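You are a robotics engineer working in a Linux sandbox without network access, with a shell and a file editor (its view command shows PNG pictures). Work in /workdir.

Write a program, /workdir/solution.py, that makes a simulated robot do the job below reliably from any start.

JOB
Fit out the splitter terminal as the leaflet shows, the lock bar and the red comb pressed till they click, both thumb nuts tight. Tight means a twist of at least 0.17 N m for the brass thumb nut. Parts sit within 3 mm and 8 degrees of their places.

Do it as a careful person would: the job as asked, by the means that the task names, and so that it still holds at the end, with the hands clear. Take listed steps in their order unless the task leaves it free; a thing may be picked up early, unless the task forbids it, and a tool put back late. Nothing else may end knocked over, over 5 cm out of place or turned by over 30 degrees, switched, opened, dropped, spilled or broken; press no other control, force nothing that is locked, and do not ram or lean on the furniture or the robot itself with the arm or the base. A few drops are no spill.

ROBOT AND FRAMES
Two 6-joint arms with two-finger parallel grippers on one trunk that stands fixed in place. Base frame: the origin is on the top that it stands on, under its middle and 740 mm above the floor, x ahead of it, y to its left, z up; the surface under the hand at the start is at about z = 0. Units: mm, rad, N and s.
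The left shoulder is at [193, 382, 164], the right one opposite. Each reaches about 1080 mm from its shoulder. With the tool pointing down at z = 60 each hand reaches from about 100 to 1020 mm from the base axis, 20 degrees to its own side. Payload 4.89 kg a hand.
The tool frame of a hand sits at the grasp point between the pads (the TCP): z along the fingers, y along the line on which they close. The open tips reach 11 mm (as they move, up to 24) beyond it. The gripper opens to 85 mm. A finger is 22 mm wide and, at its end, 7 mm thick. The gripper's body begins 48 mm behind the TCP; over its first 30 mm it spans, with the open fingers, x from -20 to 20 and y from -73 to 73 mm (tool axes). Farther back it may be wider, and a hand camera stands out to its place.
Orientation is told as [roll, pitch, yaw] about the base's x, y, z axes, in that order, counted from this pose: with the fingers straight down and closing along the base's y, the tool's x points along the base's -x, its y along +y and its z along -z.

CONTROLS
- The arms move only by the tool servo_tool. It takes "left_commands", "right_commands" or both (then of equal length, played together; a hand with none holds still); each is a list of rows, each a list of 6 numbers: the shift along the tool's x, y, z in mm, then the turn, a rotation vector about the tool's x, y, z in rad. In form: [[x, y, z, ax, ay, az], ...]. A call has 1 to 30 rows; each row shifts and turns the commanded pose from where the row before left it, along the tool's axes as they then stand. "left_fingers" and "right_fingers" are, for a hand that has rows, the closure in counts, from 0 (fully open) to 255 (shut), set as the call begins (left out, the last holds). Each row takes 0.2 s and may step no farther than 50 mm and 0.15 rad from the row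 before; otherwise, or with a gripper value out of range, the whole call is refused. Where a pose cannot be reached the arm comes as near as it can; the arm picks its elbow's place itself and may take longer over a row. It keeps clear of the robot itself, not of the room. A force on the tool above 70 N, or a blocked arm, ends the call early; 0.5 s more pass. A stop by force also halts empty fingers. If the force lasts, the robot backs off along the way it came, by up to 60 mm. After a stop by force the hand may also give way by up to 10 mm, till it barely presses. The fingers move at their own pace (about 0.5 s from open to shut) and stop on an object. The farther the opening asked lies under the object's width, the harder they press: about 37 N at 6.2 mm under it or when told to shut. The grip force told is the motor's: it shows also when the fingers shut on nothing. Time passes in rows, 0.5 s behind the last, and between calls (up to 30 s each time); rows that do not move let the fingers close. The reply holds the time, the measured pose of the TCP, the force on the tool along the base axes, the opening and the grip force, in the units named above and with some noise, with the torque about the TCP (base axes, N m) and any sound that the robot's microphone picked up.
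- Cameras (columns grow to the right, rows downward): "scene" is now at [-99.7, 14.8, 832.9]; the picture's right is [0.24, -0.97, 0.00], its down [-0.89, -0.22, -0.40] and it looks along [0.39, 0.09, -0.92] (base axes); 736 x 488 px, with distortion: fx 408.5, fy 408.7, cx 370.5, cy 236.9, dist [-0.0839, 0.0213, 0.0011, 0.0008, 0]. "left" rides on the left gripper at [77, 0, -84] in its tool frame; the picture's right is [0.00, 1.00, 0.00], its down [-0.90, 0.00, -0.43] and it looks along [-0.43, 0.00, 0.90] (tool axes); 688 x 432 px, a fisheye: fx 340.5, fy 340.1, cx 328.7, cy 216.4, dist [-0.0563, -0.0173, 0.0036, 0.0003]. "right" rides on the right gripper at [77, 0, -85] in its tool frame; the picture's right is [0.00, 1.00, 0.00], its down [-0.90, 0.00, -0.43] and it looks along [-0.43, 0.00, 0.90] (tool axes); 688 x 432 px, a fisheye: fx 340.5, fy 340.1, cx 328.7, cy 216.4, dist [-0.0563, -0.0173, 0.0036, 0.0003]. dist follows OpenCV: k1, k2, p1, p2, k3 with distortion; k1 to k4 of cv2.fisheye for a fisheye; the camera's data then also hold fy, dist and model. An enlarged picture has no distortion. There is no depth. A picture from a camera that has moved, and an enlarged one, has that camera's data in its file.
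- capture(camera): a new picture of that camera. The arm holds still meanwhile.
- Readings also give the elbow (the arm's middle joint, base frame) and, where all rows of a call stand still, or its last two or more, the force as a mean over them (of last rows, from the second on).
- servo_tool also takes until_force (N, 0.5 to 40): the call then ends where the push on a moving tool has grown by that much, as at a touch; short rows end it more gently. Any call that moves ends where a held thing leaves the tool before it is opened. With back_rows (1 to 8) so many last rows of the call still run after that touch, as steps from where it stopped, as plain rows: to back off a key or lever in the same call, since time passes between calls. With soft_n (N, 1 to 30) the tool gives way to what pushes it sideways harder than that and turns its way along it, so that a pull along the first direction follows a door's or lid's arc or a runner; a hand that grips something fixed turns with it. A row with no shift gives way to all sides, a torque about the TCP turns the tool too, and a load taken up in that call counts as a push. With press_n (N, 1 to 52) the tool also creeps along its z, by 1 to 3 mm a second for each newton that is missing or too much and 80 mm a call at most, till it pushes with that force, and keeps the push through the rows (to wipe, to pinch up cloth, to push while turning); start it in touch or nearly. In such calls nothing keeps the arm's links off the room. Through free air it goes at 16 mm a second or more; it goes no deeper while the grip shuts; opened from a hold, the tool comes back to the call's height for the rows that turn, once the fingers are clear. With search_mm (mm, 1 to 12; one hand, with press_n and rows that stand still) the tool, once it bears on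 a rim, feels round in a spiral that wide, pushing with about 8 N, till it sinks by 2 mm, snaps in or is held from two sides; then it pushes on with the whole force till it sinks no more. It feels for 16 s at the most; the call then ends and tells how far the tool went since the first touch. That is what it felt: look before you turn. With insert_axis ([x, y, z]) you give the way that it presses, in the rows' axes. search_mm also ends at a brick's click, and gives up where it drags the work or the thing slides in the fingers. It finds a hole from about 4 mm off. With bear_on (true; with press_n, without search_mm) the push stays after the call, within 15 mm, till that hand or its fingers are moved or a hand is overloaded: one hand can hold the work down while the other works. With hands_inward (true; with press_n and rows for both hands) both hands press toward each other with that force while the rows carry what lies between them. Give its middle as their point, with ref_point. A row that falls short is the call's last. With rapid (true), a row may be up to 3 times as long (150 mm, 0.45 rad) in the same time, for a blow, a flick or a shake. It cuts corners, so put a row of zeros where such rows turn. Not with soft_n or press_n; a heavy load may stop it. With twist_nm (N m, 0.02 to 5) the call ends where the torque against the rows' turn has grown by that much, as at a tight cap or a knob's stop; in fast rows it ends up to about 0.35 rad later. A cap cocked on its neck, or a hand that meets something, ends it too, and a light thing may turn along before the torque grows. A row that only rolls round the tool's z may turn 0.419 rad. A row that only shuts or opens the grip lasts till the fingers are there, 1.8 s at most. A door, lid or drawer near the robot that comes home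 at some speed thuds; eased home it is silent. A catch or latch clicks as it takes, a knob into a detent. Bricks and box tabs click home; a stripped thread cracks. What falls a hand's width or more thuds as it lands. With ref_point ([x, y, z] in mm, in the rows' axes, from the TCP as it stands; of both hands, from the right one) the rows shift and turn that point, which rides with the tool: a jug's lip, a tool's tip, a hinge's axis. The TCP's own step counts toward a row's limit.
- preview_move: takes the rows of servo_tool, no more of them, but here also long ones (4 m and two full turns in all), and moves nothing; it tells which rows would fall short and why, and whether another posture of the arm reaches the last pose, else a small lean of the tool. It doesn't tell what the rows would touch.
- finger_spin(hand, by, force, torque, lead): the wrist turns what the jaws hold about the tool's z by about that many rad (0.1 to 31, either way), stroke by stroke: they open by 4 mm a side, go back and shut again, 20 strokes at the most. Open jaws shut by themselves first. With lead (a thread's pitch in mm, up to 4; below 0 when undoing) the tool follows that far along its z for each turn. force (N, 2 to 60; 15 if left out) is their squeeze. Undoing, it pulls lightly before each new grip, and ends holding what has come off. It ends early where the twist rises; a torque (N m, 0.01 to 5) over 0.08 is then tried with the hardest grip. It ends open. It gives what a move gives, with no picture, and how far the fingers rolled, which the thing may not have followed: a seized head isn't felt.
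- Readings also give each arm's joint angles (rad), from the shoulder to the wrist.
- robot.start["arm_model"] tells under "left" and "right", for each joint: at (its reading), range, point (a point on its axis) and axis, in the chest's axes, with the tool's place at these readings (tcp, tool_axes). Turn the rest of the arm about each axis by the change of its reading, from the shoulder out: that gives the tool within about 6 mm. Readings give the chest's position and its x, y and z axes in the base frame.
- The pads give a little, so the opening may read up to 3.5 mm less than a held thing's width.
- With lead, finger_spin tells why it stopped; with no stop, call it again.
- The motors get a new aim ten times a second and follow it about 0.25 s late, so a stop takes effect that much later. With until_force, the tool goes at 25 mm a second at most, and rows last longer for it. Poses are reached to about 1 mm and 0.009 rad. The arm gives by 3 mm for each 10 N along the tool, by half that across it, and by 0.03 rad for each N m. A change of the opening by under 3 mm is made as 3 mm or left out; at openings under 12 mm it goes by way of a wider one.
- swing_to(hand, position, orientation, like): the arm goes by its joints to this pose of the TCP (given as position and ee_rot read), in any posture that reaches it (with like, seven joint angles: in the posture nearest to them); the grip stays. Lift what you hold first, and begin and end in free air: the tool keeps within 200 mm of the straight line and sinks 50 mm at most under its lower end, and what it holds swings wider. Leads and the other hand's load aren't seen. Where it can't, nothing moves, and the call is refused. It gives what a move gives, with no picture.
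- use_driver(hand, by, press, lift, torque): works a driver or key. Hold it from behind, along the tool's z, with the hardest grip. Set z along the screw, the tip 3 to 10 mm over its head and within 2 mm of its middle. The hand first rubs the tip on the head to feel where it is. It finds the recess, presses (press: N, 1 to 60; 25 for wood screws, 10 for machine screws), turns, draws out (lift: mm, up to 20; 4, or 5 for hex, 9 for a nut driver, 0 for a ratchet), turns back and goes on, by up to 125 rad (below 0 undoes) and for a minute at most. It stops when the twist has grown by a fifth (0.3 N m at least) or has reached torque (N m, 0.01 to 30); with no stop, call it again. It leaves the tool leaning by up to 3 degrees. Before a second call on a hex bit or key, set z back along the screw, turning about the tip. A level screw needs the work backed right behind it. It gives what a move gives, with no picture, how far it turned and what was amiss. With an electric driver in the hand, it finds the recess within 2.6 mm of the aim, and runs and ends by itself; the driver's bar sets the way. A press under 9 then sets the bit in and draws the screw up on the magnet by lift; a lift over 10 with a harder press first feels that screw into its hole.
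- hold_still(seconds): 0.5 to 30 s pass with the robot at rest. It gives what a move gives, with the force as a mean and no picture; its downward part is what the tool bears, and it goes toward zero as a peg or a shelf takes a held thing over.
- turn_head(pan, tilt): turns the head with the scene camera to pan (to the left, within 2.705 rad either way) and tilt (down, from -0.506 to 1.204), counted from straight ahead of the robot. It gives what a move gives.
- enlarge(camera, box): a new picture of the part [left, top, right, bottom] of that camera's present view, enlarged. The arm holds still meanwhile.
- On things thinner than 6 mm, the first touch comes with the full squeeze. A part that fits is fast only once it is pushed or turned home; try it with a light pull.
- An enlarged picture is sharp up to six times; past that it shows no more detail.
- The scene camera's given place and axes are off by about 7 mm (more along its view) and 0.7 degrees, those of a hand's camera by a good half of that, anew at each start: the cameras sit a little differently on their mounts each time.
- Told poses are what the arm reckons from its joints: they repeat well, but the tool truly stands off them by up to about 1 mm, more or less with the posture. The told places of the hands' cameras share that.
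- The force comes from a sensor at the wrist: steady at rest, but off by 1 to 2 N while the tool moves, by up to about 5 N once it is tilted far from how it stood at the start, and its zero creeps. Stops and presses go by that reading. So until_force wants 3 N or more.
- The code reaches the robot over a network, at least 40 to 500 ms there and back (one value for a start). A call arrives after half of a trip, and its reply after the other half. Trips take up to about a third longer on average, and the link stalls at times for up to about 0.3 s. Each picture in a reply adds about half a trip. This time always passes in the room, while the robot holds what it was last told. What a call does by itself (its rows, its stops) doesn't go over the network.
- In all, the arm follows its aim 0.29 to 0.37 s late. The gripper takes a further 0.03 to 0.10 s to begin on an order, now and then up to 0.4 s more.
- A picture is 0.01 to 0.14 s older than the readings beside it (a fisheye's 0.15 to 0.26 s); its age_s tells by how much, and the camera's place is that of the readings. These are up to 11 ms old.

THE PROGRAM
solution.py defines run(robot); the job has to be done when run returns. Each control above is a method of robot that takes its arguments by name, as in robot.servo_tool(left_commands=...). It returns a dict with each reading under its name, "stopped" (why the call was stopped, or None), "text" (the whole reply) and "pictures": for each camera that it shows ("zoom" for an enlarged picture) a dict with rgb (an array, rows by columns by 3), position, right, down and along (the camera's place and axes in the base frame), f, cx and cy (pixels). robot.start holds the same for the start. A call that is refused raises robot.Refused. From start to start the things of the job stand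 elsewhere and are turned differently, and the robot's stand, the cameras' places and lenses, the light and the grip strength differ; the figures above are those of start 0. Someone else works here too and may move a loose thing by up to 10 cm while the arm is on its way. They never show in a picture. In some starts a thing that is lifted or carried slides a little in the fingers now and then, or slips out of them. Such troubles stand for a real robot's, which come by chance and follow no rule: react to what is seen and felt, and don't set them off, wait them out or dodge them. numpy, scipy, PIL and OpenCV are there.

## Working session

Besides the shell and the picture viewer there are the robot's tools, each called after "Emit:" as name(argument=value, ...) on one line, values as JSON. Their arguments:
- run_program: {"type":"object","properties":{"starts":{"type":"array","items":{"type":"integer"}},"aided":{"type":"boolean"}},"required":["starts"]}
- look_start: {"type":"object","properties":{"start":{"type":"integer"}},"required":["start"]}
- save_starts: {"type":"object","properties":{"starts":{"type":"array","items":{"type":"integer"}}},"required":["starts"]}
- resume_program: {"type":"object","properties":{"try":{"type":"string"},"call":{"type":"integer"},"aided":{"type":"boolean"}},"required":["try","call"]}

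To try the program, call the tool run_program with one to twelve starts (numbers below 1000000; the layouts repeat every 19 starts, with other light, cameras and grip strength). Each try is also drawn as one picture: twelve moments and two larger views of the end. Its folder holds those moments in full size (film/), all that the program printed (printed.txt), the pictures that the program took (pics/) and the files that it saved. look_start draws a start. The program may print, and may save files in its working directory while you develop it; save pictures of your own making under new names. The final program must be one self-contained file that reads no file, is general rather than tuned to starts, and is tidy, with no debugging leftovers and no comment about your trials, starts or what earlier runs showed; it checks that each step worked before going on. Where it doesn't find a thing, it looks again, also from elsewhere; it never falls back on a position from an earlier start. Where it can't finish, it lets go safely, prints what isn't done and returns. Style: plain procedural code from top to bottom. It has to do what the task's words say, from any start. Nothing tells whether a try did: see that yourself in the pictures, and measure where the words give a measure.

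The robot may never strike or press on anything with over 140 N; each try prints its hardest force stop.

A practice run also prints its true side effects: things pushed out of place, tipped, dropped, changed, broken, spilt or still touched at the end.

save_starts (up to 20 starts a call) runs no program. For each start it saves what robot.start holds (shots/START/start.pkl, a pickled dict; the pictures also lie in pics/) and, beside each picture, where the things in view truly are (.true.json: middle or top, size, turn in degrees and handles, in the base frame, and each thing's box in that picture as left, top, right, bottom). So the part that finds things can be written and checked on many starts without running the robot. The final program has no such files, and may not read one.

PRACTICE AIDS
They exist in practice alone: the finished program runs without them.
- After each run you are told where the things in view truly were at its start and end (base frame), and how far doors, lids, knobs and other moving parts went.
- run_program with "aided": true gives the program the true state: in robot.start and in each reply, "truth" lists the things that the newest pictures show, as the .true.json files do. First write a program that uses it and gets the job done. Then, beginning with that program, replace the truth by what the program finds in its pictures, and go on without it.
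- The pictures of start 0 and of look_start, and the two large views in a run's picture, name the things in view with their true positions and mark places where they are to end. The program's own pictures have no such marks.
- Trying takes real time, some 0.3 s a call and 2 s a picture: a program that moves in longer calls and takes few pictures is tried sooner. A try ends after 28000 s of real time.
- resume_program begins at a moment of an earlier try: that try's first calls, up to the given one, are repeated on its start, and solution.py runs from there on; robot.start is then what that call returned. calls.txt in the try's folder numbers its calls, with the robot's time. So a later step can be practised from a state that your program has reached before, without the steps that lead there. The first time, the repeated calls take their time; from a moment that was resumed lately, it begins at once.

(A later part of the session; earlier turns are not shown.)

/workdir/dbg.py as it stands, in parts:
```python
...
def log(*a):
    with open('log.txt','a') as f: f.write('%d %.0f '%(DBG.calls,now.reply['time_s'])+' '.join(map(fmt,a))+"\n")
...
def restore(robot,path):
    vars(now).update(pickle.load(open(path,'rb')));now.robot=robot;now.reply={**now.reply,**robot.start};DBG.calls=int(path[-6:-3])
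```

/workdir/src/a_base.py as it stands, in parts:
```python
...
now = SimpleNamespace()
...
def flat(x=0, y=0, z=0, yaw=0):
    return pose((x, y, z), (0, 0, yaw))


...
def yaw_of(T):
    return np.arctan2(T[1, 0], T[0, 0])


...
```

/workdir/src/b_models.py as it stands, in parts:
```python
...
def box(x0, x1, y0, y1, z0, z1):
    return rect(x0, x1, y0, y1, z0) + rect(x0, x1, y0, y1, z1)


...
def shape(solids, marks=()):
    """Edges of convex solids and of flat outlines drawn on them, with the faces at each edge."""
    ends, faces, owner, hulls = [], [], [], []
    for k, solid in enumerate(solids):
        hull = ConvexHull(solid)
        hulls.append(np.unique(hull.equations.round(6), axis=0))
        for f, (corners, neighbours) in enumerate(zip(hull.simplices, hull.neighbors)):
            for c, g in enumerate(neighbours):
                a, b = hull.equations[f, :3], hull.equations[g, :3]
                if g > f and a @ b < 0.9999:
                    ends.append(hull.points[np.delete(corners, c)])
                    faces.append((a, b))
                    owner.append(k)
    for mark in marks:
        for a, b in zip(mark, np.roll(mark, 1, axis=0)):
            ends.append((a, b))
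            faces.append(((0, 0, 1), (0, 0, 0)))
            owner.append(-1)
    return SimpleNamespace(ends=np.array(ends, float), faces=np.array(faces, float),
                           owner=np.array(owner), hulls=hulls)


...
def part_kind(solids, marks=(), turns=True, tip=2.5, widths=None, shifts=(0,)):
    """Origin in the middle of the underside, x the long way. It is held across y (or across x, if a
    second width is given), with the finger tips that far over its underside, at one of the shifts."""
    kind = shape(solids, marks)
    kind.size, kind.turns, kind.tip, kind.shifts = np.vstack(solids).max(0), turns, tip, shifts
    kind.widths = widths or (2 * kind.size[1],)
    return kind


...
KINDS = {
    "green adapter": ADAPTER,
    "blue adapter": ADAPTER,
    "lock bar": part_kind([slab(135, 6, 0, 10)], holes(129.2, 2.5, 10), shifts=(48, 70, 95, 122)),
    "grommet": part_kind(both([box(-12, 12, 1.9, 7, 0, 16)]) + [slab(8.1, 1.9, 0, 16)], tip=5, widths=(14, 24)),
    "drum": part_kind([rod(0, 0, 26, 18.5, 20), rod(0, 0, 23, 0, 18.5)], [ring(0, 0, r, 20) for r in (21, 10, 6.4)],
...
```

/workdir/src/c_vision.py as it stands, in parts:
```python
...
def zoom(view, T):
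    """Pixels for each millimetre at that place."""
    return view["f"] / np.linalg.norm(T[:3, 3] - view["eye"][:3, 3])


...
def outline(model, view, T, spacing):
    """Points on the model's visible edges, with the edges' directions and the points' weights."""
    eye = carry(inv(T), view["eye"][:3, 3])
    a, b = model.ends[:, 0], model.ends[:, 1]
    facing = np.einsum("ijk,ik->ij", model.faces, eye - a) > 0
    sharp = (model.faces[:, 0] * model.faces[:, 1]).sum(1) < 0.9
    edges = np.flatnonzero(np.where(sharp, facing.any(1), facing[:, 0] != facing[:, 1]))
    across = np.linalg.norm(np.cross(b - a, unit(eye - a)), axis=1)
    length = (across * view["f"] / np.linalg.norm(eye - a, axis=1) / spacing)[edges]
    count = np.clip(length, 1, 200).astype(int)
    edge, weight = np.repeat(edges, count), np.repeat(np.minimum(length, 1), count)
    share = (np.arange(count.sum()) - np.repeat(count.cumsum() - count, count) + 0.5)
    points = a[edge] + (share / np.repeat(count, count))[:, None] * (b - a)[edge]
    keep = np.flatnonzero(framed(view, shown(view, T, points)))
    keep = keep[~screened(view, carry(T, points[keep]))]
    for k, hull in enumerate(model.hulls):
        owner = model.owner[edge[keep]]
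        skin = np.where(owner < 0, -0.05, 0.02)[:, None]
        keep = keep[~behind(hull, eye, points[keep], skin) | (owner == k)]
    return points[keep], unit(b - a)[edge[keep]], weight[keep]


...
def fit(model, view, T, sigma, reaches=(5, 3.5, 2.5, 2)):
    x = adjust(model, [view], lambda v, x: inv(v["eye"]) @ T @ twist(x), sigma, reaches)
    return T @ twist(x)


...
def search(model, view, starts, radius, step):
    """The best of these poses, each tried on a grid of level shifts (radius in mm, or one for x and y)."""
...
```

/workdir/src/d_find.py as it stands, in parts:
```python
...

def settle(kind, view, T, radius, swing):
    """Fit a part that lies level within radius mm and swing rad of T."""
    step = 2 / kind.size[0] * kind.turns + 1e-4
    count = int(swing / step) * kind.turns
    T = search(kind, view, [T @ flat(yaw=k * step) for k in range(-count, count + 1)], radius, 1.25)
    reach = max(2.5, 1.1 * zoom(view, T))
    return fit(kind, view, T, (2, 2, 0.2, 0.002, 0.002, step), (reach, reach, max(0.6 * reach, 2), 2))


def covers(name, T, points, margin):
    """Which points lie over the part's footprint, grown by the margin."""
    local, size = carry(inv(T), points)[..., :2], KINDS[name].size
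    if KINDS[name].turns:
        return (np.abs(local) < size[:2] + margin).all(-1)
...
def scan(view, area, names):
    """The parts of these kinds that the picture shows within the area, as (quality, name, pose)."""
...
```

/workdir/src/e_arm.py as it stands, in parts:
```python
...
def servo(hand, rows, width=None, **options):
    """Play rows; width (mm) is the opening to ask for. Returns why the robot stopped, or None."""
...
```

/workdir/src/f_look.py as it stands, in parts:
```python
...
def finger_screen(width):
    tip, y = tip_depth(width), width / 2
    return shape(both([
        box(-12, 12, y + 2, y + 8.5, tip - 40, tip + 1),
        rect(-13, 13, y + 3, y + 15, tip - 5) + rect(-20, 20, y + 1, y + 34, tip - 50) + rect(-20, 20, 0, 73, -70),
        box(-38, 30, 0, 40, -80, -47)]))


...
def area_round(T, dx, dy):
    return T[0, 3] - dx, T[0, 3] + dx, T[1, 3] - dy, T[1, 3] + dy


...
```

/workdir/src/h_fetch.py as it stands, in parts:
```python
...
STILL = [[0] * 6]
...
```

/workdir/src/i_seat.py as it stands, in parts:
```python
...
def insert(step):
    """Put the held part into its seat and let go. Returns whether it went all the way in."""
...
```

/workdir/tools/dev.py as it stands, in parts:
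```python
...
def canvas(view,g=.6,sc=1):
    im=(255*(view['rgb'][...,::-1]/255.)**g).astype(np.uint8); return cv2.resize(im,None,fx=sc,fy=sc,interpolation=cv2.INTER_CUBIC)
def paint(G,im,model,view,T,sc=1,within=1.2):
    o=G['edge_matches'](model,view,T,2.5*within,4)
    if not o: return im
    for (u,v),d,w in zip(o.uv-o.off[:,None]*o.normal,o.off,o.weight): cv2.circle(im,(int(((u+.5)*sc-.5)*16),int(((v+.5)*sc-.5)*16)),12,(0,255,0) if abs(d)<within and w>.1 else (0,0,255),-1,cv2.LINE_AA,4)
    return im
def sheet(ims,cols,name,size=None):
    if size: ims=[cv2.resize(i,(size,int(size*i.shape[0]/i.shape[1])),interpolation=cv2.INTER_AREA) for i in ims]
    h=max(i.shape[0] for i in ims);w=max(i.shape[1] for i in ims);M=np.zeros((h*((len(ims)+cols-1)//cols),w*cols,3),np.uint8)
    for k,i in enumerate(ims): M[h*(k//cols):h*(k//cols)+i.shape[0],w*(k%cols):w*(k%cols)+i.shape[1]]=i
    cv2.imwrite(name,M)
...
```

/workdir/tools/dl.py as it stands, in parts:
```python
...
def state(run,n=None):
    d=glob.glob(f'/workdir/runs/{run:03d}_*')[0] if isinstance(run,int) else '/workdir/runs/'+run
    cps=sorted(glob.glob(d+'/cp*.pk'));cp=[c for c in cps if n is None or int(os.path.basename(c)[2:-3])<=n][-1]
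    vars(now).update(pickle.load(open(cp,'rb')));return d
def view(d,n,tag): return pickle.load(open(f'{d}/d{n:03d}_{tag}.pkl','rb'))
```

```bash
cd /workdir && cat tools/dl.py tools/pm.py tools/dims.py; cat runs/016_start7/log.txt | tail -60; ls runs/016_start7 | head -100 | tr '\n' ' '
```

```text
from dev import *
G=src('abcdefghi');globals().update({k:v for k,v in G.items() if not k.startswith('__')})
def state(run,n=None):
    d=glob.glob(f'/workdir/runs/{run:03d}_*')[0] if isinstance(run,int) else '/workdir/runs/'+run
    cps=sorted(glob.glob(d+'/cp*.pk'));cp=[c for c in cps if n is None or int(os.path.basename(c)[2:-3])<=n][-1]
    vars(now).update(pickle.load(open(cp,'rb')));return d
def view(d,n,tag): return pickle.load(open(f'{d}/d{n:03d}_{tag}.pkl','rb'))
import sys,pickle,numpy as np,cv2
out=sys.argv[1];cols=int(sys.argv[2]);size=int(sys.argv[3]);g=float(sys.argv[4])
ims=[]
for f in sys.argv[5:]:
    im=pickle.load(open(f,'rb'))['rgb'][...,::-1] if f.endswith('pkl') else cv2.imread(f)
    im=(255*(im/255.)**g).astype(np.uint8); im=cv2.resize(im,(size,int(size*im.shape[0]/im.shape[1])),interpolation=cv2.INTER_AREA)
    cv2.putText(im,f.split('/')[-1][:-4],(3,14),0,.5,(0,255,255),1); ims.append(im)
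h=max(i.shape[0] for i in ims); M=np.zeros((h*((len(ims)+cols-1)//cols),size*cols,3),np.uint8)
for k,i in enumerate(ims): M[h*(k//cols):h*(k//cols)+i.shape[0],size*(k%cols):size*(k%cols+1)]=i
cv2.imwrite(out,M)
from fit0 import *
import glob,pickle
from types import SimpleNamespace as NS
def joint(build,D,free,pics,Ms,reaches,sigp=(5,5,5,.03,.03,.03),sd=3,fixpose=False):
    """fit dims and per-view poses"""
    D=dict(D);Ms=list(Ms)
    for reach in reaches:
        m=shape(*build(NS(**D))); dV=[(verts(*build(NS(**{**D,k:D[k]+.01})))-m['V'])/.01 for k in free]
        n=len(free);N=n+6*len(pics);rows=[]
        for i,(p,M) in enumerate(zip(pics,Ms)):
            o=measure(m,p,M,reach*p.get('rs',1),hide=p.get('hide',()))
            f=lambda P,v=np.zeros(6):((projc(p,app(M@twist(v),P))-o['uv'])*o['n']).sum(1)
            r=f(o['P']);J=np.zeros((len(r),N))
            for k in range(n): J[:,k]=(f(o['P']+.01*at(dV[k],o['e'],o['t']))-r)/.01
            for k,h in enumerate(np.diag([.01]*3+[1e-4]*3)): J[:,n+6*i+k]=(f(o['P'],h)-r)/h.sum()
            rows.append((J/p.get('rs',1),r/p.get('rs',1),o['w']))
        J,r,w0=[np.concatenate(x) for x in zip(*rows)];dx=np.zeros(N);pr=np.diag(1/np.r_[[sd]*n,list(sigp)*len(pics)]**2)
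        for c in(1,.6,.4,.3):
            w=w0/(1+((r+J@dx)/(c*reach*.7))**2)**2/(.35*reach)**2/4
            A=J.T@(J*w[:,None])+pr;dx=-np.linalg.solve(A,J.T@(w*r))
        for k in range(n): D[free[k]]+=dx[k]
        Ms=[M@twist(dx[n+6*i:n+6*i+6]) for i,M in enumerate(Ms)]
    s=np.sqrt(np.diag(np.linalg.inv(A)))
    print(' '.join('%s=%.2f(%.2f)'%(k,D[k],s[i]) for i,k in enumerate(free)), 'inl %.2f'%((w0*(np.abs(r+J@dx)<1)).sum()/w0.sum()))
    return D,Ms
def cone(x,y,r,z0,z1,c,h=None): return ring(x,y,r,z0)+ring(x,y,r,z1-(h or c))+ring(x,y,r-c,z1)
def housing(d):
    S=both([cone(0,d.sy,d.sr,d.fz,d.sz,d.sc),cone(d.px,d.py,d.pr,d.fz,d.pz,d.pc,d.ph),cone(d.rx,d.ny,d.nr,d.tz,d.nz,d.nc)])
    S+=four([rect(d.bx,d.bx+d.bt,d.by0,d.by,d.fz)+rect(d.bx,d.bx+d.bt,d.by0,d.by,d.bz-d.bh)+rect(d.bx+d.bc,d.bx+d.bt,d.by0,d.by,d.bz),
             rect(d.bx0,d.bx+d.bt,d.by,d.by+d.bt,d.fz)+rect(d.bx0,d.bx+d.bt,d.by,d.by+d.bt,d.bz-d.bh)+rect(d.bx0,d.bx+d.bt,d.by+d.bc,d.by+d.bt,d.bz)])
    S+=[box(d.rx-d.rw,d.rx+d.rw,-d.re,d.re,d.fz,d.rz)]
    for k in range(-3,4):
        y0,y1=(k-.5)*d.pitch+d.hw,(k+.5)*d.pitch-d.hw
        a,b=(-d.re if k==-3 else y0+d.el),(d.re if k==3 else y1-d.el)
        S+=[box(d.rx-d.rw,d.rx+d.rw,a,b,d.rz,d.tz)]
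        for s in(-1,1):
            for e,i,o in((y0,a,1),(y1,b,-1)):
                if abs(k)==3 and k*o<0: continue
                xo,xi=d.rx+s*d.rw,d.rx+s*d.sw
                S+=[rect(xi,xo,e,i,d.rz)+rect(xi,xo,e,i,d.tz-d.ch)+rect(xi+s*d.cx,xo,e+o*d.cy,i,d.tz)]
    def wall(y0,y1,c0,c1): return rect(d.xb,d.xb+d.wt,y0,y1,d.fz)+rect(d.xb,d.xb+d.wt,y0,y1,d.wz-d.gh)+rect(d.xb+d.wc,d.xb+d.wt-d.wc,y0+c0,y1-c1,d.wz)
    a=d.gy-d.gw
    S+=both([rect(d.xs,d.xb+d.wt,d.wy,d.wy+d.wt2,d.fz)+rect(d.xs,d.xb+d.wt,d.wy,d.wy+d.wt2,d.wz2),wall(d.gy+d.gw,d.wy,d.gc,0),box(d.xb,d.xb+d.wt,d.gy-d.gw,d.gy+d.gw,d.fz,d.gz)])
    S+=[wall(-a,a,d.gc,d.gc),box(d.xf,d.xf+d.wt3,-d.wy,d.wy,d.fz,d.lz)]
    return S,[]
HD=dict(fz=3,sy=60,sr=3,sz=53,sc=1,px=0,py=110,pr=6,pz=17,pc=2,ph=3,rx=-86,ny=134,nr=2,nz=28,nc=.8,tz=18,bx=23.7,by=40.7,bt=3.3,bz=9,bh=2,bc=1.5,bx0=12,by0=25,rw=5,re=140,rz=9,pitch=44,hw=13.5,el=5,sw=1.7,cx=1.3,cy=1.3,ch=2.5,xf=-117,xb=65,wt=3,wy=141,wz=33,gy=48,gw=9,gc=1.3,gh=2,gz=18,lz=12)
def tipz(w): return 11+np.sqrt(57.1**2-(w/2-4.9)**2)-43
def finger_hide(w,camtool):
    t=tipz(w);S=both([box(-12.5,12.5,w/2-1,w/2+9,t-40,t+1.5),rect(-15,15,w/2+3,w/2+18,t-22)+rect(-20,20,w/2-2,w/2+34,t-50)+rect(-20,20,0,73,-70)])
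    return [(ConvexHull(s).equations,camtool) for s in S]
def ba(build,D,free,pics,X,H,dev,reaches,sd=1,sdev=(.3,.3,.3,.001,.001,.001),sX=(3,3,3,.01,.01,.01),sH=(5,5,5,.003,.003,.05),verbose=True):
    D=dict(D);dev=dict(dev);st=sorted({p['st'] for p in pics});n=len(free);N=n+12+6*len(st)
    for s in st: dev.setdefault(s,np.zeros(6))
    for reach in reaches:
        m=shape(*build(NS(**D))); dV=[(verts(*build(NS(**{**D,k:D[k]+.01})))-m['V'])/.01 for k in free]
        A=np.zeros((N,N));rows=[]
        for p in pics:
            C=campose(p);i=n+12+6*st.index(p['st']);z=np.zeros(6)
            G=lambda a=z,b=z,c=z:inv(C@twist(dev[p['st']]+c)@X@twist(a))@H@twist(b)
            rs=min(max(1,p['f']/600),3) if reach>3 else min(max(1,p['f']/1000),2)
            o=measure(m,p,G(),reach*rs,hide=p.get('hide',()),px=6*rs)
            if len(o['P'])<5: continue
            f=lambda P,M:((projc(p,app(M,P))-o['uv'])*o['n']).sum(1)/rs
            M=G();r=f(o['P'],M);J=np.zeros((len(r),N),np.float32)
            for k in range(n): J[:,k]=(f(o['P']+.01*at(dV[k],o['e'],o['t']),M)-r)/.01
            for k,h in enumerate(np.diag([.01]*3+[1e-4]*3)):
                J[:,n+k]=(f(o['P'],G(a=h))-r)/h.sum();J[:,n+6+k]=(f(o['P'],G(b=h))-r)/h.sum();J[:,i+k]=(f(o['P'],G(c=h))-r)/h.sum()
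            rows.append((J,r,o['w']))
        J,r,w0=[np.concatenate(x) for x in zip(*rows)];J=J.astype(float);dx=np.zeros(N);pr=1/np.r_[[sd]*n,sX,sH,list(sdev)*len(st)]**2
        x0=np.r_[np.zeros(n+12),np.concatenate([dev[s] for s in st])]
        for c in(1,.6,.4,.3):
            w=w0/(1+((r+J@dx)/(c*reach*.7))**2)**2/(.35*reach)**2/4
            A=J.T@(J*w[:,None])+np.diag(pr);dx=-np.linalg.solve(A,J.T@(w*r)+pr*x0)
        for k in range(n): D[free[k]]+=dx[k]
        X=X@twist(dx[n:n+6]);H=H@twist(dx[n+6:n+12])
        for i,s in enumerate(st): dev[s]=dev[s]+dx[n+12+6*i:n+18+6*i]
    s=np.sqrt(np.diag(np.linalg.inv(A)))
    if verbose: print(' '.join('%s=%.2f'%(k,D[k])+('?' if s[i]>.3 else '') for i,k in enumerate(free)), 'inl %.2f'%((w0*(np.abs(r+J@dx)<1)).sum()/w0.sum()))
    for p in pics: p['M']=inv(campose(p)@twist(dev[p['st']])@X)@H
    return D,X,H,dev
def vec(T): return np.r_[T[:3,3],1000*Rot.from_matrix(T[:3,:3]).as_rotvec()].round(2)
def coarse(m,p,M,rad,yaws,hide=()):
    scale=p['f']/np.linalg.norm(M[:3,3]); s=max(1.,scale*.5); img=cv2.GaussianBlur(np.sqrt(p['rgb'].astype(np.float32)+4),(0,0),s)
    gx,gy=cv2.Sobel(img,-1,1,0)*s/8,cv2.Sobel(img,-1,0,1)*s/8; best=(-1,)
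    g=np.arange(-rad,rad+.01,.7);off=np.array([(x,y,0) for x in g for y in g]); sh=projc(p,app(M,off))-projc(p,M[:3,3])
    for a in yaws:
        Ma=M@pose([0,0,0],rotz(a));e,t,w=samples(m,p,Ma,scale*2,hide);uv=projc(p,app(Ma,at(m['V'],e,t)))
        tg=projc(p,app(Ma,at(m['V'],e,t+.01)))-uv;tg/=np.linalg.norm(tg,axis=1)[:,None]
        q=(uv[None]+sh[:,None]).astype(np.float32);f=lambda I:cv2.remap(I,q[...,0],q[...,1],cv2.INTER_LINEAR)
        sc=np.minimum(np.linalg.norm(f(gx)*tg[:,1,None]-f(gy)*tg[:,0,None],axis=2),.8)@w/w.sum();k=sc.argmax()
        if sc[k]>best[0]: best=(sc[k],M@pose(off[k],rotz(a)))
    return best[1]
def sym(a,b,z): return rect(-a,a,-b,b,z)
def cyl(r,z0,z1,x=0): return ring(x,0,r,z0)+ring(x,0,r,z1)
PM=dict(
green=(lambda d:([box(-d.a,d.a,-d.b,d.b,0,d.h),box(d.a,d.e,-d.t,d.t,0,d.h),box(-d.e,-d.a,-d.t,d.t,0,d.h)],[]),dict(b=13.5,a=12.8,h=9.4,e=17.4,t=1.4),(266,648,-1)),
drum=(lambda d:([cyl(d.r,d.z,d.h),cyl(d.r2,0,d.z)],[ring(0,0,d.a,d.h),ring(0,0,d.b,d.h),ring(0,0,d.c,d.h)]),dict(r=26,z=18,h=20,r2=23,a=21,b=10,c=6.5),(399,438,0)),
split=(lambda d:([box(-d.a,d.a,-d.b,d.b,0,d.h)],[sym(d.c,d.e,d.h)]),dict(a=40,b=23,h=14,c=30,e=15),(367,321,76)),
grom=(lambda d:([box(-d.a,d.a,d.t,d.b,0,d.h),box(-d.a,d.a,-d.b,-d.t,0,d.h),box(-d.c,d.c,-d.t,d.t,0,d.h)],[]),dict(a=12,b=7,h=16,t=1.9,c=8.1),(254,320,130)),
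bar=(lambda d:([box(-d.a,d.a,-d.b,d.b,0,d.h)],[ring(-d.c,0,d.r,d.h),ring(d.c,0,d.r,d.h)]),dict(a=135,b=6,h=10,c=129,r=2.5),(387,110,-84)),
comb=(lambda d:([box(-d.a,d.a,-d.b,d.b,0,d.z)]+[box(-d.a,d.a,y-d.t,y+d.t,d.z,d.h) for y in np.linspace(-d.b+d.t,d.b-d.t,7)],[]),dict(a=20,b=12,h=8,z=3,t=.6),(134,-35,57)),
cass=(lambda d:([box(-d.a,d.a,d.b-d.t,d.b,0,d.h),box(-d.a,d.a,-d.b,d.t-d.b,0,d.h),box(d.a-d.t,d.a,d.t-d.b,d.b-d.t,0,d.h),box(-d.a,d.t-d.a,d.t-d.b,d.b-d.t,0,d.h),box(d.t-d.a,d.a-d.t,d.t-d.b,d.b-d.t,0,d.z),cyl(d.r,d.z,d.h2,d.c),cyl(d.r,d.z,d.h2,-d.c)]+four([box(d.p,d.p+d.u,d.q0,d.q+d.u,d.z,d.z2),box(d.p0,d.p,d.q,d.q+d.u,d.z,d.z2)]),[ring(-d.c,0,d.r2,d.h2),ring(d.c,0,d.r2,d.h2)]),dict(a=70,b=28,h=11,t=2.5,z=2,r=7,c=58,h2=11,r2=3.5,p=20.4,q=12.4,u=2.5,q0=7,p0=12,z2=6),(80,-146,-85)),
cover=(lambda d:([box(-d.a,d.a,-d.b,d.b,0,d.z),sym(d.p,d.q,d.z)+sym(d.p,d.q,d.h-d.k)+sym(d.p-d.k,d.q-d.k,d.h)],[ring(-d.c,0,d.r,d.z),ring(d.c,0,d.r,d.z)]),dict(a=70,b=28,z=2,p=12,q=6,h=15,k=1,c=58,r=3.5),(307,-137,-87)),
nut=(lambda d:([cyl(d.r,0,d.h)],[ring(0,0,d.c,d.h)]),dict(r=12.2,h=18,c=3.2),(379,-275,0)),
spacer=(lambda d:([cyl(d.r,0,d.h)],[ring(0,0,d.c,d.h)]),dict(r=8,h=18,c=3.5),(472,-168,0)))
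61 118 take green adapter left True short -0.35 width 27.20 38.70 [-1.1 0. 0.3]
66 131 load [1.11 0.36 -0.42 -0.07 -4.77 1. ] 0.79
66 131 seat [-1.03 0.4 0.01 -0.09 -1.1 -0.11] 0.72
68 135 insert green adapter miss [0.4 -0.03 -0.58 5.28 2.23 2.04] short 8.78 [-0.3 0.3 1. ] stopped in row 5 (left hand)
70 136 load [-0.44 -0.08 0.45 -0. -7.22 -0.11] 0.87
70 136 seat [-1.07 0.13 -0.02 -0.11 -1.01 -0.28] 0.75
72 139 insert green adapter miss [0.35 -0.64 0.46 -3.65 4.99 1.98] short 8.55 [-1.4 0.7 0.3] stopped in row 5 (left hand)
74 141 load [0.26 0.31 0.26 -0.02 -7.74 -1.26] 0.90
74 141 seat [-1.2 0.35 0.02 -0.09 -1.06 0.14] 0.74
76 145 insert green adapter miss [0.02 0.34 -0.17 -3.56 -2.73 -5.35] short 0.57 [-0.7 -0.5 0.3] stopped in row 8 (left hand)
78 148 CHECKPOINT
85 159 take green adapter left False short -0.09 width 27.60 38.40 [-1.1 -0.5 0.2]
90 174 put down [111.26 154.57] -0.19 stopped in row 10 (left hand)
99 187 take green adapter left True short -0.05 width 27.20 38.50 [-0.9 -0.2 1.1]
104 199 load [0.99 0.56 0.08 -0.25 0.45 2.2 ] 0.89
104 199 seat [-1.13 0.25 0.27 0.08 -1.33 -0.67] 0.72
106 203 insert green adapter miss [0.31 -0.15 -0.12 -4.78 -6.37 -3.7 ] short 0.12 [-1.5 2.4 4.7] None
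108 206 CHECKPOINT
116 223 take green adapter right False short 0.25 width 34.50 38.90 [0. -0.6 1.9]
120 230 put down [195.43 279.45] 0.35 stopped in row 10 (right hand)
129 243 take green adapter right True short 0.05 width 27.60 38.40 [0. -0.4 0.7]
133 251 load [1.48 1.7 -3.11 0.08 -1.26 -0.96] 0.81
133 251 seat [-0.33 -0.13 0.01 -0.4 -0.95 -0.04] 0.70
135 255 insert green adapter miss [-0.29 0.78 -0.03 -0.7 -1.05 -0.24] short 7.03 [0. 0.1 1.1] stopped in row 6 (right hand)
137 256 load [-2.34 0.58 2.41 -0.05 -0.01 1.79] 0.53
137 256 seat [-0.19 0.14 -0.04 -0.32 -0.95 -0.3 ] 0.71
139 261 insert green adapter miss [-0.31 0.42 0.21 -0.65 -1.14 -2.3 ] short -0.21 [0.3 -1.2 0.9] stopped in row 8 (right hand)
141 263 CHECKPOINT
149 280 take blue adapter left True short 0.45 width 27.20 38.60 [-1.1 -0.2 0.8]
153 285 load [-1.92 -0.94 0.27 0.06 -4.46 -0.34] 0.83
153 285 seat [-0.17 -0.49 0.07 -0.05 -0.24 -0.63] 0.69
155 290 insert blue adapter miss [-0.13 -0.18 -0.73 -0.02 2.43 1.28] short -0.17 [-0.6 -0.4 1.1] stopped in row 9 (left hand)
157 292 CHECKPOINT
164 306 take blue adapter left False short 0.38 width 27.20 38.70 [-0.4 -0.2 1. ]
168 312 put down [423.63 429.14] 0.28 stopped in row 9 (left hand)
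177 326 take blue adapter left True short -0.25 width 27.20 38.00 [-1. 0.5 0.9]
181 333 load [0.18 1. -0.51 -0.01 9.83 1.85] 0.81
181 333 seat [-0.07 -0.44 -0.12 -0.13 -0.54 -0.31] 0.63
183 337 insert blue adapter miss [-0.09 -0.39 -0.24 -3.79 0.88 -2.59] short 0.34 [-0.8 -0.4 1.1] stopped in row 8 (left hand)
185 340 CHECKPOINT
188 343 moved lock bar [453.68 7.98] [453.87 -6.8 ]
196 361 take lock bar right True short 0.51 width 12.00 33.70 [-0.3 0.2 0.3]
200 366 load [6.84 -1.86 4.76 -0.03 -8.84 -0.77] 0.81
200 366 seat [-0.29 0.62 -0.09 0.03 -0.29 -1.42] 0.71
202 369 insert lock bar miss [0.55 -0.23 -0.31 0.71 4.61 3.19] short 9.40 [-0.1 0. 1.6] stopped in row 5 (right hand)
204 370 load [11.56 0.04 3.8 -0. 6.89 1.36] 0.83
204 370 seat [-0.43 0.29 -0.07 0.17 -0.29 -0.36] 0.71
206 374 insert lock bar miss [5.17 0.39 -1.68 -1.29 15.59 -4.08] short 13.08 [0.1 1.3 0.8] stopped in row 3 (right hand)
208 375 load [0.22 0.15 -2.05 -0.04 0.92 -0.78] 0.90
208 375 seat [-0.46 0.16 -0.16 0.12 -0.22 -0.46] 0.74
210 378 insert lock bar miss [4.34 1.09 -2.38 2.57 5.72 1.57] short 10.68 [0.2 0.2 0.6] stopped in row 5 (right hand)
212 380 load [4.03 -0.67 0.3 0.02 -4.92 3.33] 0.91
212 380 seat [0.12 0.33 -0.14 -0.06 -0.34 -0.1 ] 0.72
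214 383 insert lock bar miss [5.87 0.6 -3.23 -1.26 19.81 -2.36] short 11.80 [0. 1.4 0.1] stopped in row 4 (right hand)
215 384 FAILED lock bar
calls.txt cp078.pk cp108.pk cp141.pk cp157.pk cp185.pk d057_look.jpg d057_look.pkl d066_load.jpg d066_load.pkl d066_seat.jpg d066_seat.pkl d070_load.jpg d070_load.pkl d070_seat.jpg d070_seat.pkl d074_load.jpg d074_load.pkl d074_seat.jpg d074_seat.pkl d081_look.jpg d081_look.pkl d095_look.jpg d095_look.pkl d104_load.jpg d104_load.pkl d104_seat.jpg d104_seat.pkl d112_look.jpg d112_look.pkl d125_look.jpg d125_look.pkl d133_load.jpg d133_load.pkl d133_seat.jpg d133_seat.pkl d137_load.jpg d137_load.pkl d137_seat.jpg d137_seat.pkl d145_look.jpg d145_look.pkl d153_load.jpg d153_load.pkl d153_seat.jpg d153_seat.pkl d160_look.jpg d160_look.pkl d173_look.jpg d173_look.pkl d181_load.jpg d181_load.pkl d181_seat.jpg d181_seat.pkl d188_look.jpg d188_look.pkl d192_look.jpg d192_look.pkl d200_load.jpg d200_load.pkl d200_seat.jpg d200_seat.pkl d204_load.jpg d204_load.pkl d204_seat.jpg d204_seat.pkl d208_load.jpg d208_load.pkl d208_seat.jpg d208_seat.pkl d212_load.jpg d212_load.pkl d212_seat.jpg d212_seat.pkl film film.png log.txt pics printed.txt solution.py texts.txt 
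```

View /workdir/start0/pics/000_scene.png

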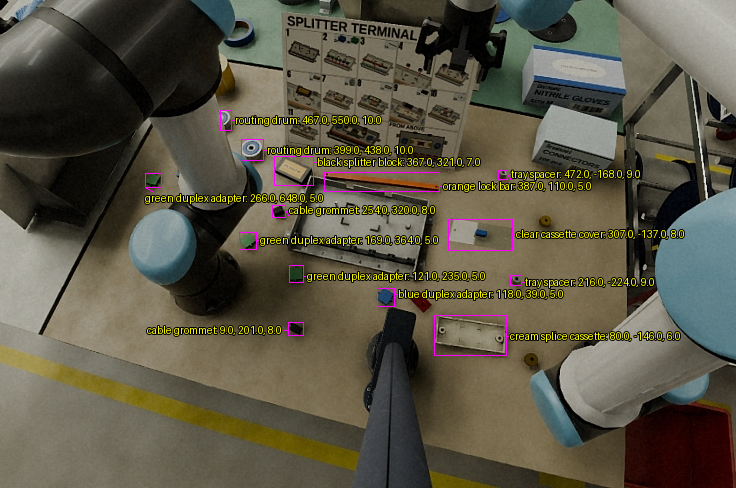

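```bash
cd /workdir && rm -f v/*; python tools/pm.py v/a.png 2 700 1 runs/016_start7/d192_look.jpg runs/016_start7/d200_load.jpg runs/016_start7/d212_load.jpg runs/016_start7/d133_load.jpg; cat tools/dev.py tools/truth.py
```

```text
import sys,glob,pickle,json,time,os
def src(*names):
    g={}
    for f in sorted(glob.glob('/workdir/src/*.py')):
        if not names or os.path.basename(f)[0] in names[0]: exec(compile(open(f).read(),f,'exec'),g)
    return g
import numpy as np,cv2
np.set_printoptions(precision=2,suppress=True,linewidth=170)
def loadpic(f):
    f=f.replace('.png','').replace('.json','')
    p=json.load(open(f+'.json')); p['rgb']=cv2.imread(f+'.png')[...,::-1].copy(); return p
def canvas(view,g=.6,sc=1):
    im=(255*(view['rgb'][...,::-1]/255.)**g).astype(np.uint8); return cv2.resize(im,None,fx=sc,fy=sc,interpolation=cv2.INTER_CUBIC)
def paint(G,im,model,view,T,sc=1,within=1.2):
    o=G['edge_matches'](model,view,T,2.5*within,4)
    if not o: return im
    for (u,v),d,w in zip(o.uv-o.off[:,None]*o.normal,o.off,o.weight): cv2.circle(im,(int(((u+.5)*sc-.5)*16),int(((v+.5)*sc-.5)*16)),12,(0,255,0) if abs(d)<within and w>.1 else (0,0,255),-1,cv2.LINE_AA,4)
    return im
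def sheet(ims,cols,name,size=None):
    if size: ims=[cv2.resize(i,(size,int(size*i.shape[0]/i.shape[1])),interpolation=cv2.INTER_AREA) for i in ims]
    h=max(i.shape[0] for i in ims);w=max(i.shape[1] for i in ims);M=np.zeros((h*((len(ims)+cols-1)//cols),w*cols,3),np.uint8)
    for k,i in enumerate(ims): M[h*(k//cols):h*(k//cols)+i.shape[0],w*(k%cols):w*(k%cols)+i.shape[1]]=i
    cv2.imwrite(name,M)
def label(im,t,at=(3,14),c=(0,255,255)): cv2.putText(im,str(t),(int(at[0]),int(at[1])),0,.45,c,1,cv2.LINE_AA); return im
import json
def truth(s):
    T={}
    for c in ['scene','left','right']:
        for t in json.load(open(f'/workdir/shots/{s}/pics/000_{c}.true.json'))['things']:
            T[(t['name'],tuple(t['centre']))]=t
    return [T[k] for k in sorted(T)]
```

View /workdir/v/a.png

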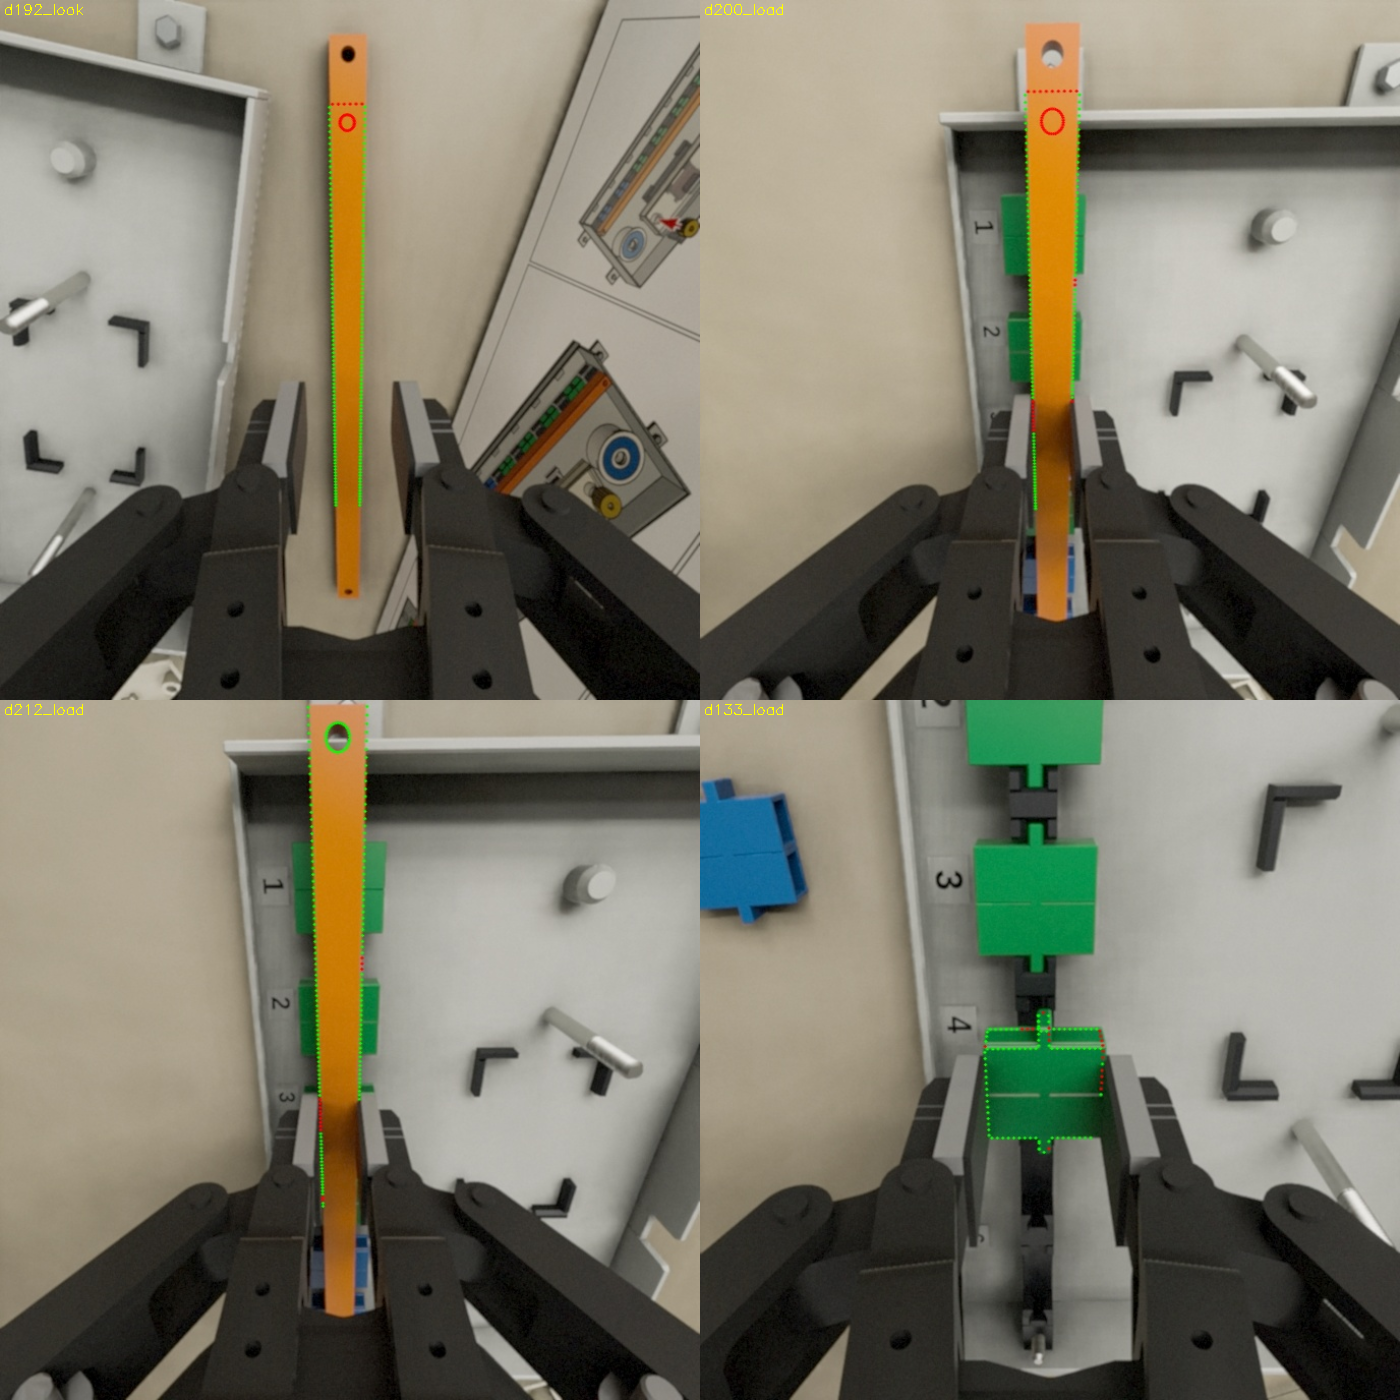

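```bash
cd /workdir && cat > exp.py <<'E'
RESUME='/workdir/runs/016_start7/cp185.pk'
def run(robot):
    restore(robot,RESUME)
    h='left'
    def p(t): log(t,np.array(now.reply[h+'_position']),np.array(now.reply[h+'_ee_rot'])*1000)
    servo(h,STILL*2);p('s')
    for k in range(8): servo(h,[[.3,0,0,0,0,0]]+STILL*2);p('x.3')
    for k in range(8): servo(h,[[0,0,0,0,0,.002]]+STILL*2);p('yaw2')
    for k in range(4): servo(h,[[0,.6,0,0,0,0]]+STILL*2);p('y.6')
    for k in range(4): servo(h,[[0,0,0,0,0,.006]]+STILL*2);p('yaw6')
    for k in range(4): servo(h,[[0,0,0,0,.006,0]]+STILL*2);p('pitch6')
    print(now.reply['text']); print([k for k in now.reply])
E
./mk
```

```text
(no output)
```

Emit:
resume_program(try="016_start7", call=185)

```text
start 7: the program ran to its end; ended at 378 s after 29 calls; force stops 0; side effects: none; picture: runs/017_start7/film.png
truly, at the start (base frame, mm): black splitter block middle [526.0, 377.0, 7.0], turned -109.0 degrees; green duplex adapter middle [107.0, 151.0, 5.0], turned -32.0 degrees; green duplex adapter middle [367.0, 195.0, 5.0], turned -110.0 degrees; green duplex adapter middle [148.0, 318.0, 5.0], turned 36.0 degrees; blue duplex adapter middle [177.0, 9.0, 5.0], turned 94.0 degrees; blue duplex adapter middle [424.0, 508.0, 5.0], turned 9.0 degrees; routing drum middle [254.0, 508.0, 10.0], turned -18.0 degrees; cable grommet middle [461.0, 251.0, 8.0], turned 7.0 degrees; tray spacer middle [227.0, -234.0, 9.0], turned 104.0 degrees; routing drum middle [353.0, 306.0, 10.0], turned -34.0 degrees; cable grommet middle [353.0, 426.0, 8.0], turned -100.0 degrees; tray spacer middle [209.0, -305.0, 9.0], turned 30.0 degrees; cream splice cassette middle [334.0, -258.0, 6.0], turned -152.0 degrees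; clear cassette cover middle [477.0, -513.0, 8.0], turned -92.0 degrees; orange lock bar middle [451.0, 9.0, 5.0], turned 102.0 degrees; brass thumb nut middle [350.0, -362.0, 9.0], turned 160.0 degrees
truly, at the end (base frame, mm): black splitter block middle [526.0, 377.0, 7.0], turned -109.0 degrees; green duplex adapter middle [252.0, 43.0, 19.0], turned -90.0 degrees; green duplex adapter middle [252.0, 85.0, 19.0], turned -90.0 degrees; green duplex adapter middle [252.0, 0.0, 19.0], turned 90.0 degrees; green duplex adapter middle [252.0, -41.0, 19.0], turned -90.0 degrees; blue duplex adapter middle [252.0, -83.0, 19.0], turned 90.0 degrees; blue duplex adapter middle [252.0, -125.0, 19.0], turned -90.0 degrees; routing drum middle [254.0, 508.0, 10.0], turned -18.0 degrees; cable grommet middle [461.0, 251.0, 8.0], turned 7.0 degrees; tray spacer middle [227.0, -234.0, 9.0], turned 104.0 degrees; routing drum middle [353.0, 306.0, 10.0], turned -34.0 degrees; cable grommet middle [353.0, 426.0, 8.0], turned -100.0 degrees; tray spacer middle [209.0, -305.0, 9.0], turned 30.0 degrees; cream splice cassette middle [334.0, -258.0, 6.0], turned -152.0 degrees; clear cassette cover middle [477.0, -513.0, 8.0], turned -92.0 degrees; orange lock bar middle [451.0, 9.0, 5.0], turned 102.0 degrees
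05, 0.801]
right_force: [0.0, 0.4, -0.1]
right_mean force: [0.08, 0.32, -0.04]
right_moment: [-0.06, -0.01, -0.01]
right_gripper_width: 35.2
right_grip_force: 0.0
right_joint angles: [0.588, -0.272, 0.0, 1.014, 0.737, 1.569, -0.213]
right_elbow: [-39.0, -478.0, 572.9]
left joints allow a turn about the tool's z of: [2.443, -3.665]
chest position: [0.1, -0.0, 163.9]
chest axes: [[1.0, 0.0, 0.0], [0.0, 1.0, 0.0], [0.0, 0.0, 1.0]]
head pan, tilt: [0.0, 1.201]
['stopped', 'text', 'time_s', 'left_position', 'left_ee_rot', 'left_force', 'left_moment', 'left_gripper_width', 'left_grip_force', 'left_joint angles', 'left_elbow', 'right_position', 'right_ee_rot', 'right_force', 'right_moment', 'right_gripper_width', 'right_grip_force', 'right_joint angles', 'right_elbow', 'chest position', 'chest axes', 'head pan, tilt', 'pictures', 'arm_model', "left joints allow a turn about the tool's z of", "right joints allow a turn about the tool's z of", 'left_mean force', 'right_mean force', '1.46 times; it has an f, cx and cy of its own', '1.12 times; it has an f, cx and cy of its own', '1.03 times; it has an f, cx and cy of its own', '1.00 times; it has an f, cx and cy of its own', '1.02 times; it has an f, cx and cy of its own', '1.13 times; it has an f, cx and cy of its own', '0.99 times; it has an f, cx and cy of its own', 'taken', '3.07 times; it has an f, cx and cy of its own', '3.18 times; it has an f, cx and cy of its own', '3.06 times; it has an f, cx and cy of its own', '3.56 times; it has an f, cx and cy of its own', '3.69 times; it has an f, cx and cy of its own', '3.60 times; it has an f, cx and cy of its own', '1.27 times; it has an f, cx and cy of its own', '1.43 times; it has an f, cx and cy of its own', 'stopped in row 8 (left hand)', '1.28 times; it has an f, cx and cy of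 its own', '1.42 times; it has an f, cx and cy of its own', 'stopped in row 5 (left hand)', '1.39 times; it has an f, cx and cy of its own', '1.40 times; it has an f, cx and cy of its own', '0.82 times; it has an f, cx and cy of its own', 'stopped in row 10 (left hand)', '1.25 times; it has an f, cx and cy of its own', '1.14 times; it has an f, cx and cy of its own', 'stopped in row 10 (right hand)', '1.41 times; it has an f, cx and cy of its own', '1.69 times; it has an f, cx and cy of its own', 'stopped in row 6 (right hand)', '1.71 times; it has an f, cx and cy of its own', 'stopped in row 8 (right hand)', '1.26 times; it has an f, cx and cy of its own', 'stopped in row 9 (left hand)']
```

```bash
cd /workdir && cat runs/017_start7/log.txt
```

```text
186 341 s [251.2 -126. 101.2] [3. -7. -1573.]
187 342 x.3 [251.2 -126. 101.2] [3. -7. -1573.]
188 344 x.3 [251.3 -125. 101.3] [3. -9. -1573.]
189 345 x.3 [251.3 -125. 101.3] [3. -9. -1573.]
190 346 x.3 [251.3 -125. 101.3] [3. -7. -1573.]
191 347 x.3 [251.3 -125. 101.3] [3. -7. -1573.]
192 349 x.3 [251.2 -124. 101.2] [3. -7. -1573.]
193 350 x.3 [251.2 -124. 101.2] [3. -7. -1573.]
194 351 x.3 [251.2 -124. 101.2] [3. -7. -1573.]
195 353 yaw2 [251.2 -124. 101.2] [3. -7. -1573.]
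196 354 yaw2 [251.2 -124. 101.2] [3. -9. -1581.]
197 355 yaw2 [251.2 -124. 101.2] [3. -9. -1581.]
198 357 yaw2 [251.2 -124. 101.2] [3. -9. -1581.]
199 358 yaw2 [251.2 -124. 101.2] [3. -9. -1581.]
200 359 yaw2 [251.2 -124. 101.2] [3. -9. -1590.]
201 361 yaw2 [251.2 -124. 101.2] [3. -9. -1590.]
202 362 yaw2 [251.2 -124. 101.2] [3. -9. -1590.]
203 363 y.6 [252.4 -124.1 101.1] [3. -9. -1590.]
204 365 y.6 [252.4 -124.1 101.1] [3. -9. -1590.]
205 366 y.6 [253.2 -124.2 100.8] [3. -9. -1590.]
206 367 y.6 [253.2 -124.2 100.8] [3. -9. -1590.]
207 369 yaw6 [254.2 -124.1 101. ] [3. -8. -1599.]
208 370 yaw6 [254.2 -124.1 101. ] [3. -8. -1599.]
209 371 yaw6 [254.2 -124.1 101. ] [4. -9. -1608.]
210 373 yaw6 [254.2 -124.1 101. ] [3. -9. -1616.]
211 374 pitch6 [254.2 -124.1 101. ] [3. -9. -1616.]
212 376 pitch6 [254.2 -124.2 100.9] [3. 0. -1616.]
213 377 pitch6 [254.2 -124.2 100.9] [3. 0. -1616.]
214 378 pitch6 [254.2 -123.2 101.1] [3. 9. -1616.]
```

```bash
cd /workdir && python - <<'E'
import re
def sub(f,a,b,n=1):
    s=open(f).read(); assert s.count(a)>=1,(f,a); open(f,'w').write(s.replace(a,b) if n==0 else s.replace(a,b,n))
open('tools/ed.py','w').write('''def sub(f,a,b):
    f='/workdir/src/'+f if '/' not in f else f
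    s=open(f).read(); assert s.count(a)==1,(f,s.count(a),a); open(f,'w').write(s.replace(a,b))
def redef(f,name,new):
    import re
    f='/workdir/src/'+f if '/' not in f else f
    s=open(f).read(); m=re.search(r'^def %s\\(.*?(?=^\\n\\n\\S|\\Z)'%name,s,re.S|re.M); assert m,name
    open(f,'w').write(s[:m.start()]+new.strip('\\n')+'\\n'+s[m.end():])
''')
import sys; sys.path.insert(0,'tools')
from ed import *
sub('b_models.py','''                           owner=np.array(owner), hulls=hulls)''','''                           owner=np.array(owner), hulls=hulls, stress=np.ones(len(ends)))''')
sub('b_models.py','''    kind.widths = widths or (2 * kind.size[1],)
''','''    kind.widths = widths or (2 * kind.size[1],)
    kind.stress[np.ptp(kind.ends[..., 0], axis=1) < 5] = max(1, kind.size[0] / kind.size[1] / 3)
''')
sub('c_vision.py','''np.repeat(np.minimum(length, 1), count)''','''np.repeat(np.minimum(length, 1) * model.stress[edges], count)''')
redef('d_find.py','settle','''
def settle(kind, view, T, radius, swing):
    """Fit a part that lies level within radius mm and swing rad of T."""
    step = 2 / kind.size[0] * kind.turns + 1e-4
    count = int(swing / step) * kind.turns
    T = search(kind, view, [T @ flat(yaw=k * step) for k in range(-count, count + 1)], radius, 1.25)
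    reach = max(2.5, 1.1 * zoom(view, T))
    sigma, reaches = (2, 2, 0.2, 0.002, 0.002, step), (reach, reach, max(0.6 * reach, 2), 2)
    if kind.size[0] > 100:
        T = fit(kind, view, T, sigma, reaches[:2])
        T = search(kind, view, [T @ flat(x) for x in range(-72, 73, 12)], (6, 0), 0.75)
    return fit(kind, view, T, sigma, reaches)
''')
sub('f_look.py','box(-38, 30, 0, 40, -80, -47)','box(-38, 21, 0, 40, -80, -48)')
E
cat > tools/d10.py <<'E'
from dl import *
d=state(16,185);ims=[]
for n in (188,192):
    v=view(d,n,'look');
    w=26 
    v['screens']=[(finger_screen(w),v['tools'][v['camera']])]
    P=[p for p in now.parts if p.name=='lock bar'][0]
    t=time.time();f=scan(v,area_round(P.pose,185,185),['lock bar']);print(time.time()-t)
    im=canvas(v)
    for q,nm,T in f:
        print(n,round(q,2),T[:3,3],np.degrees(yaw_of(T)))
        if q>.45: paint(G,im,KINDS[nm],v,T)
    ims.append(im)
sheet(ims,2,'/workdir/v/a.png',600)
E
cd tools && python d10.py
```

```text
0.7896347045898438
188 0.93 [450.85   7.54  -0.08] 101.80543139641192
0.6915860176086426
192 0.96 [448.46  25.76  -0.01] 101.75323482209916
```

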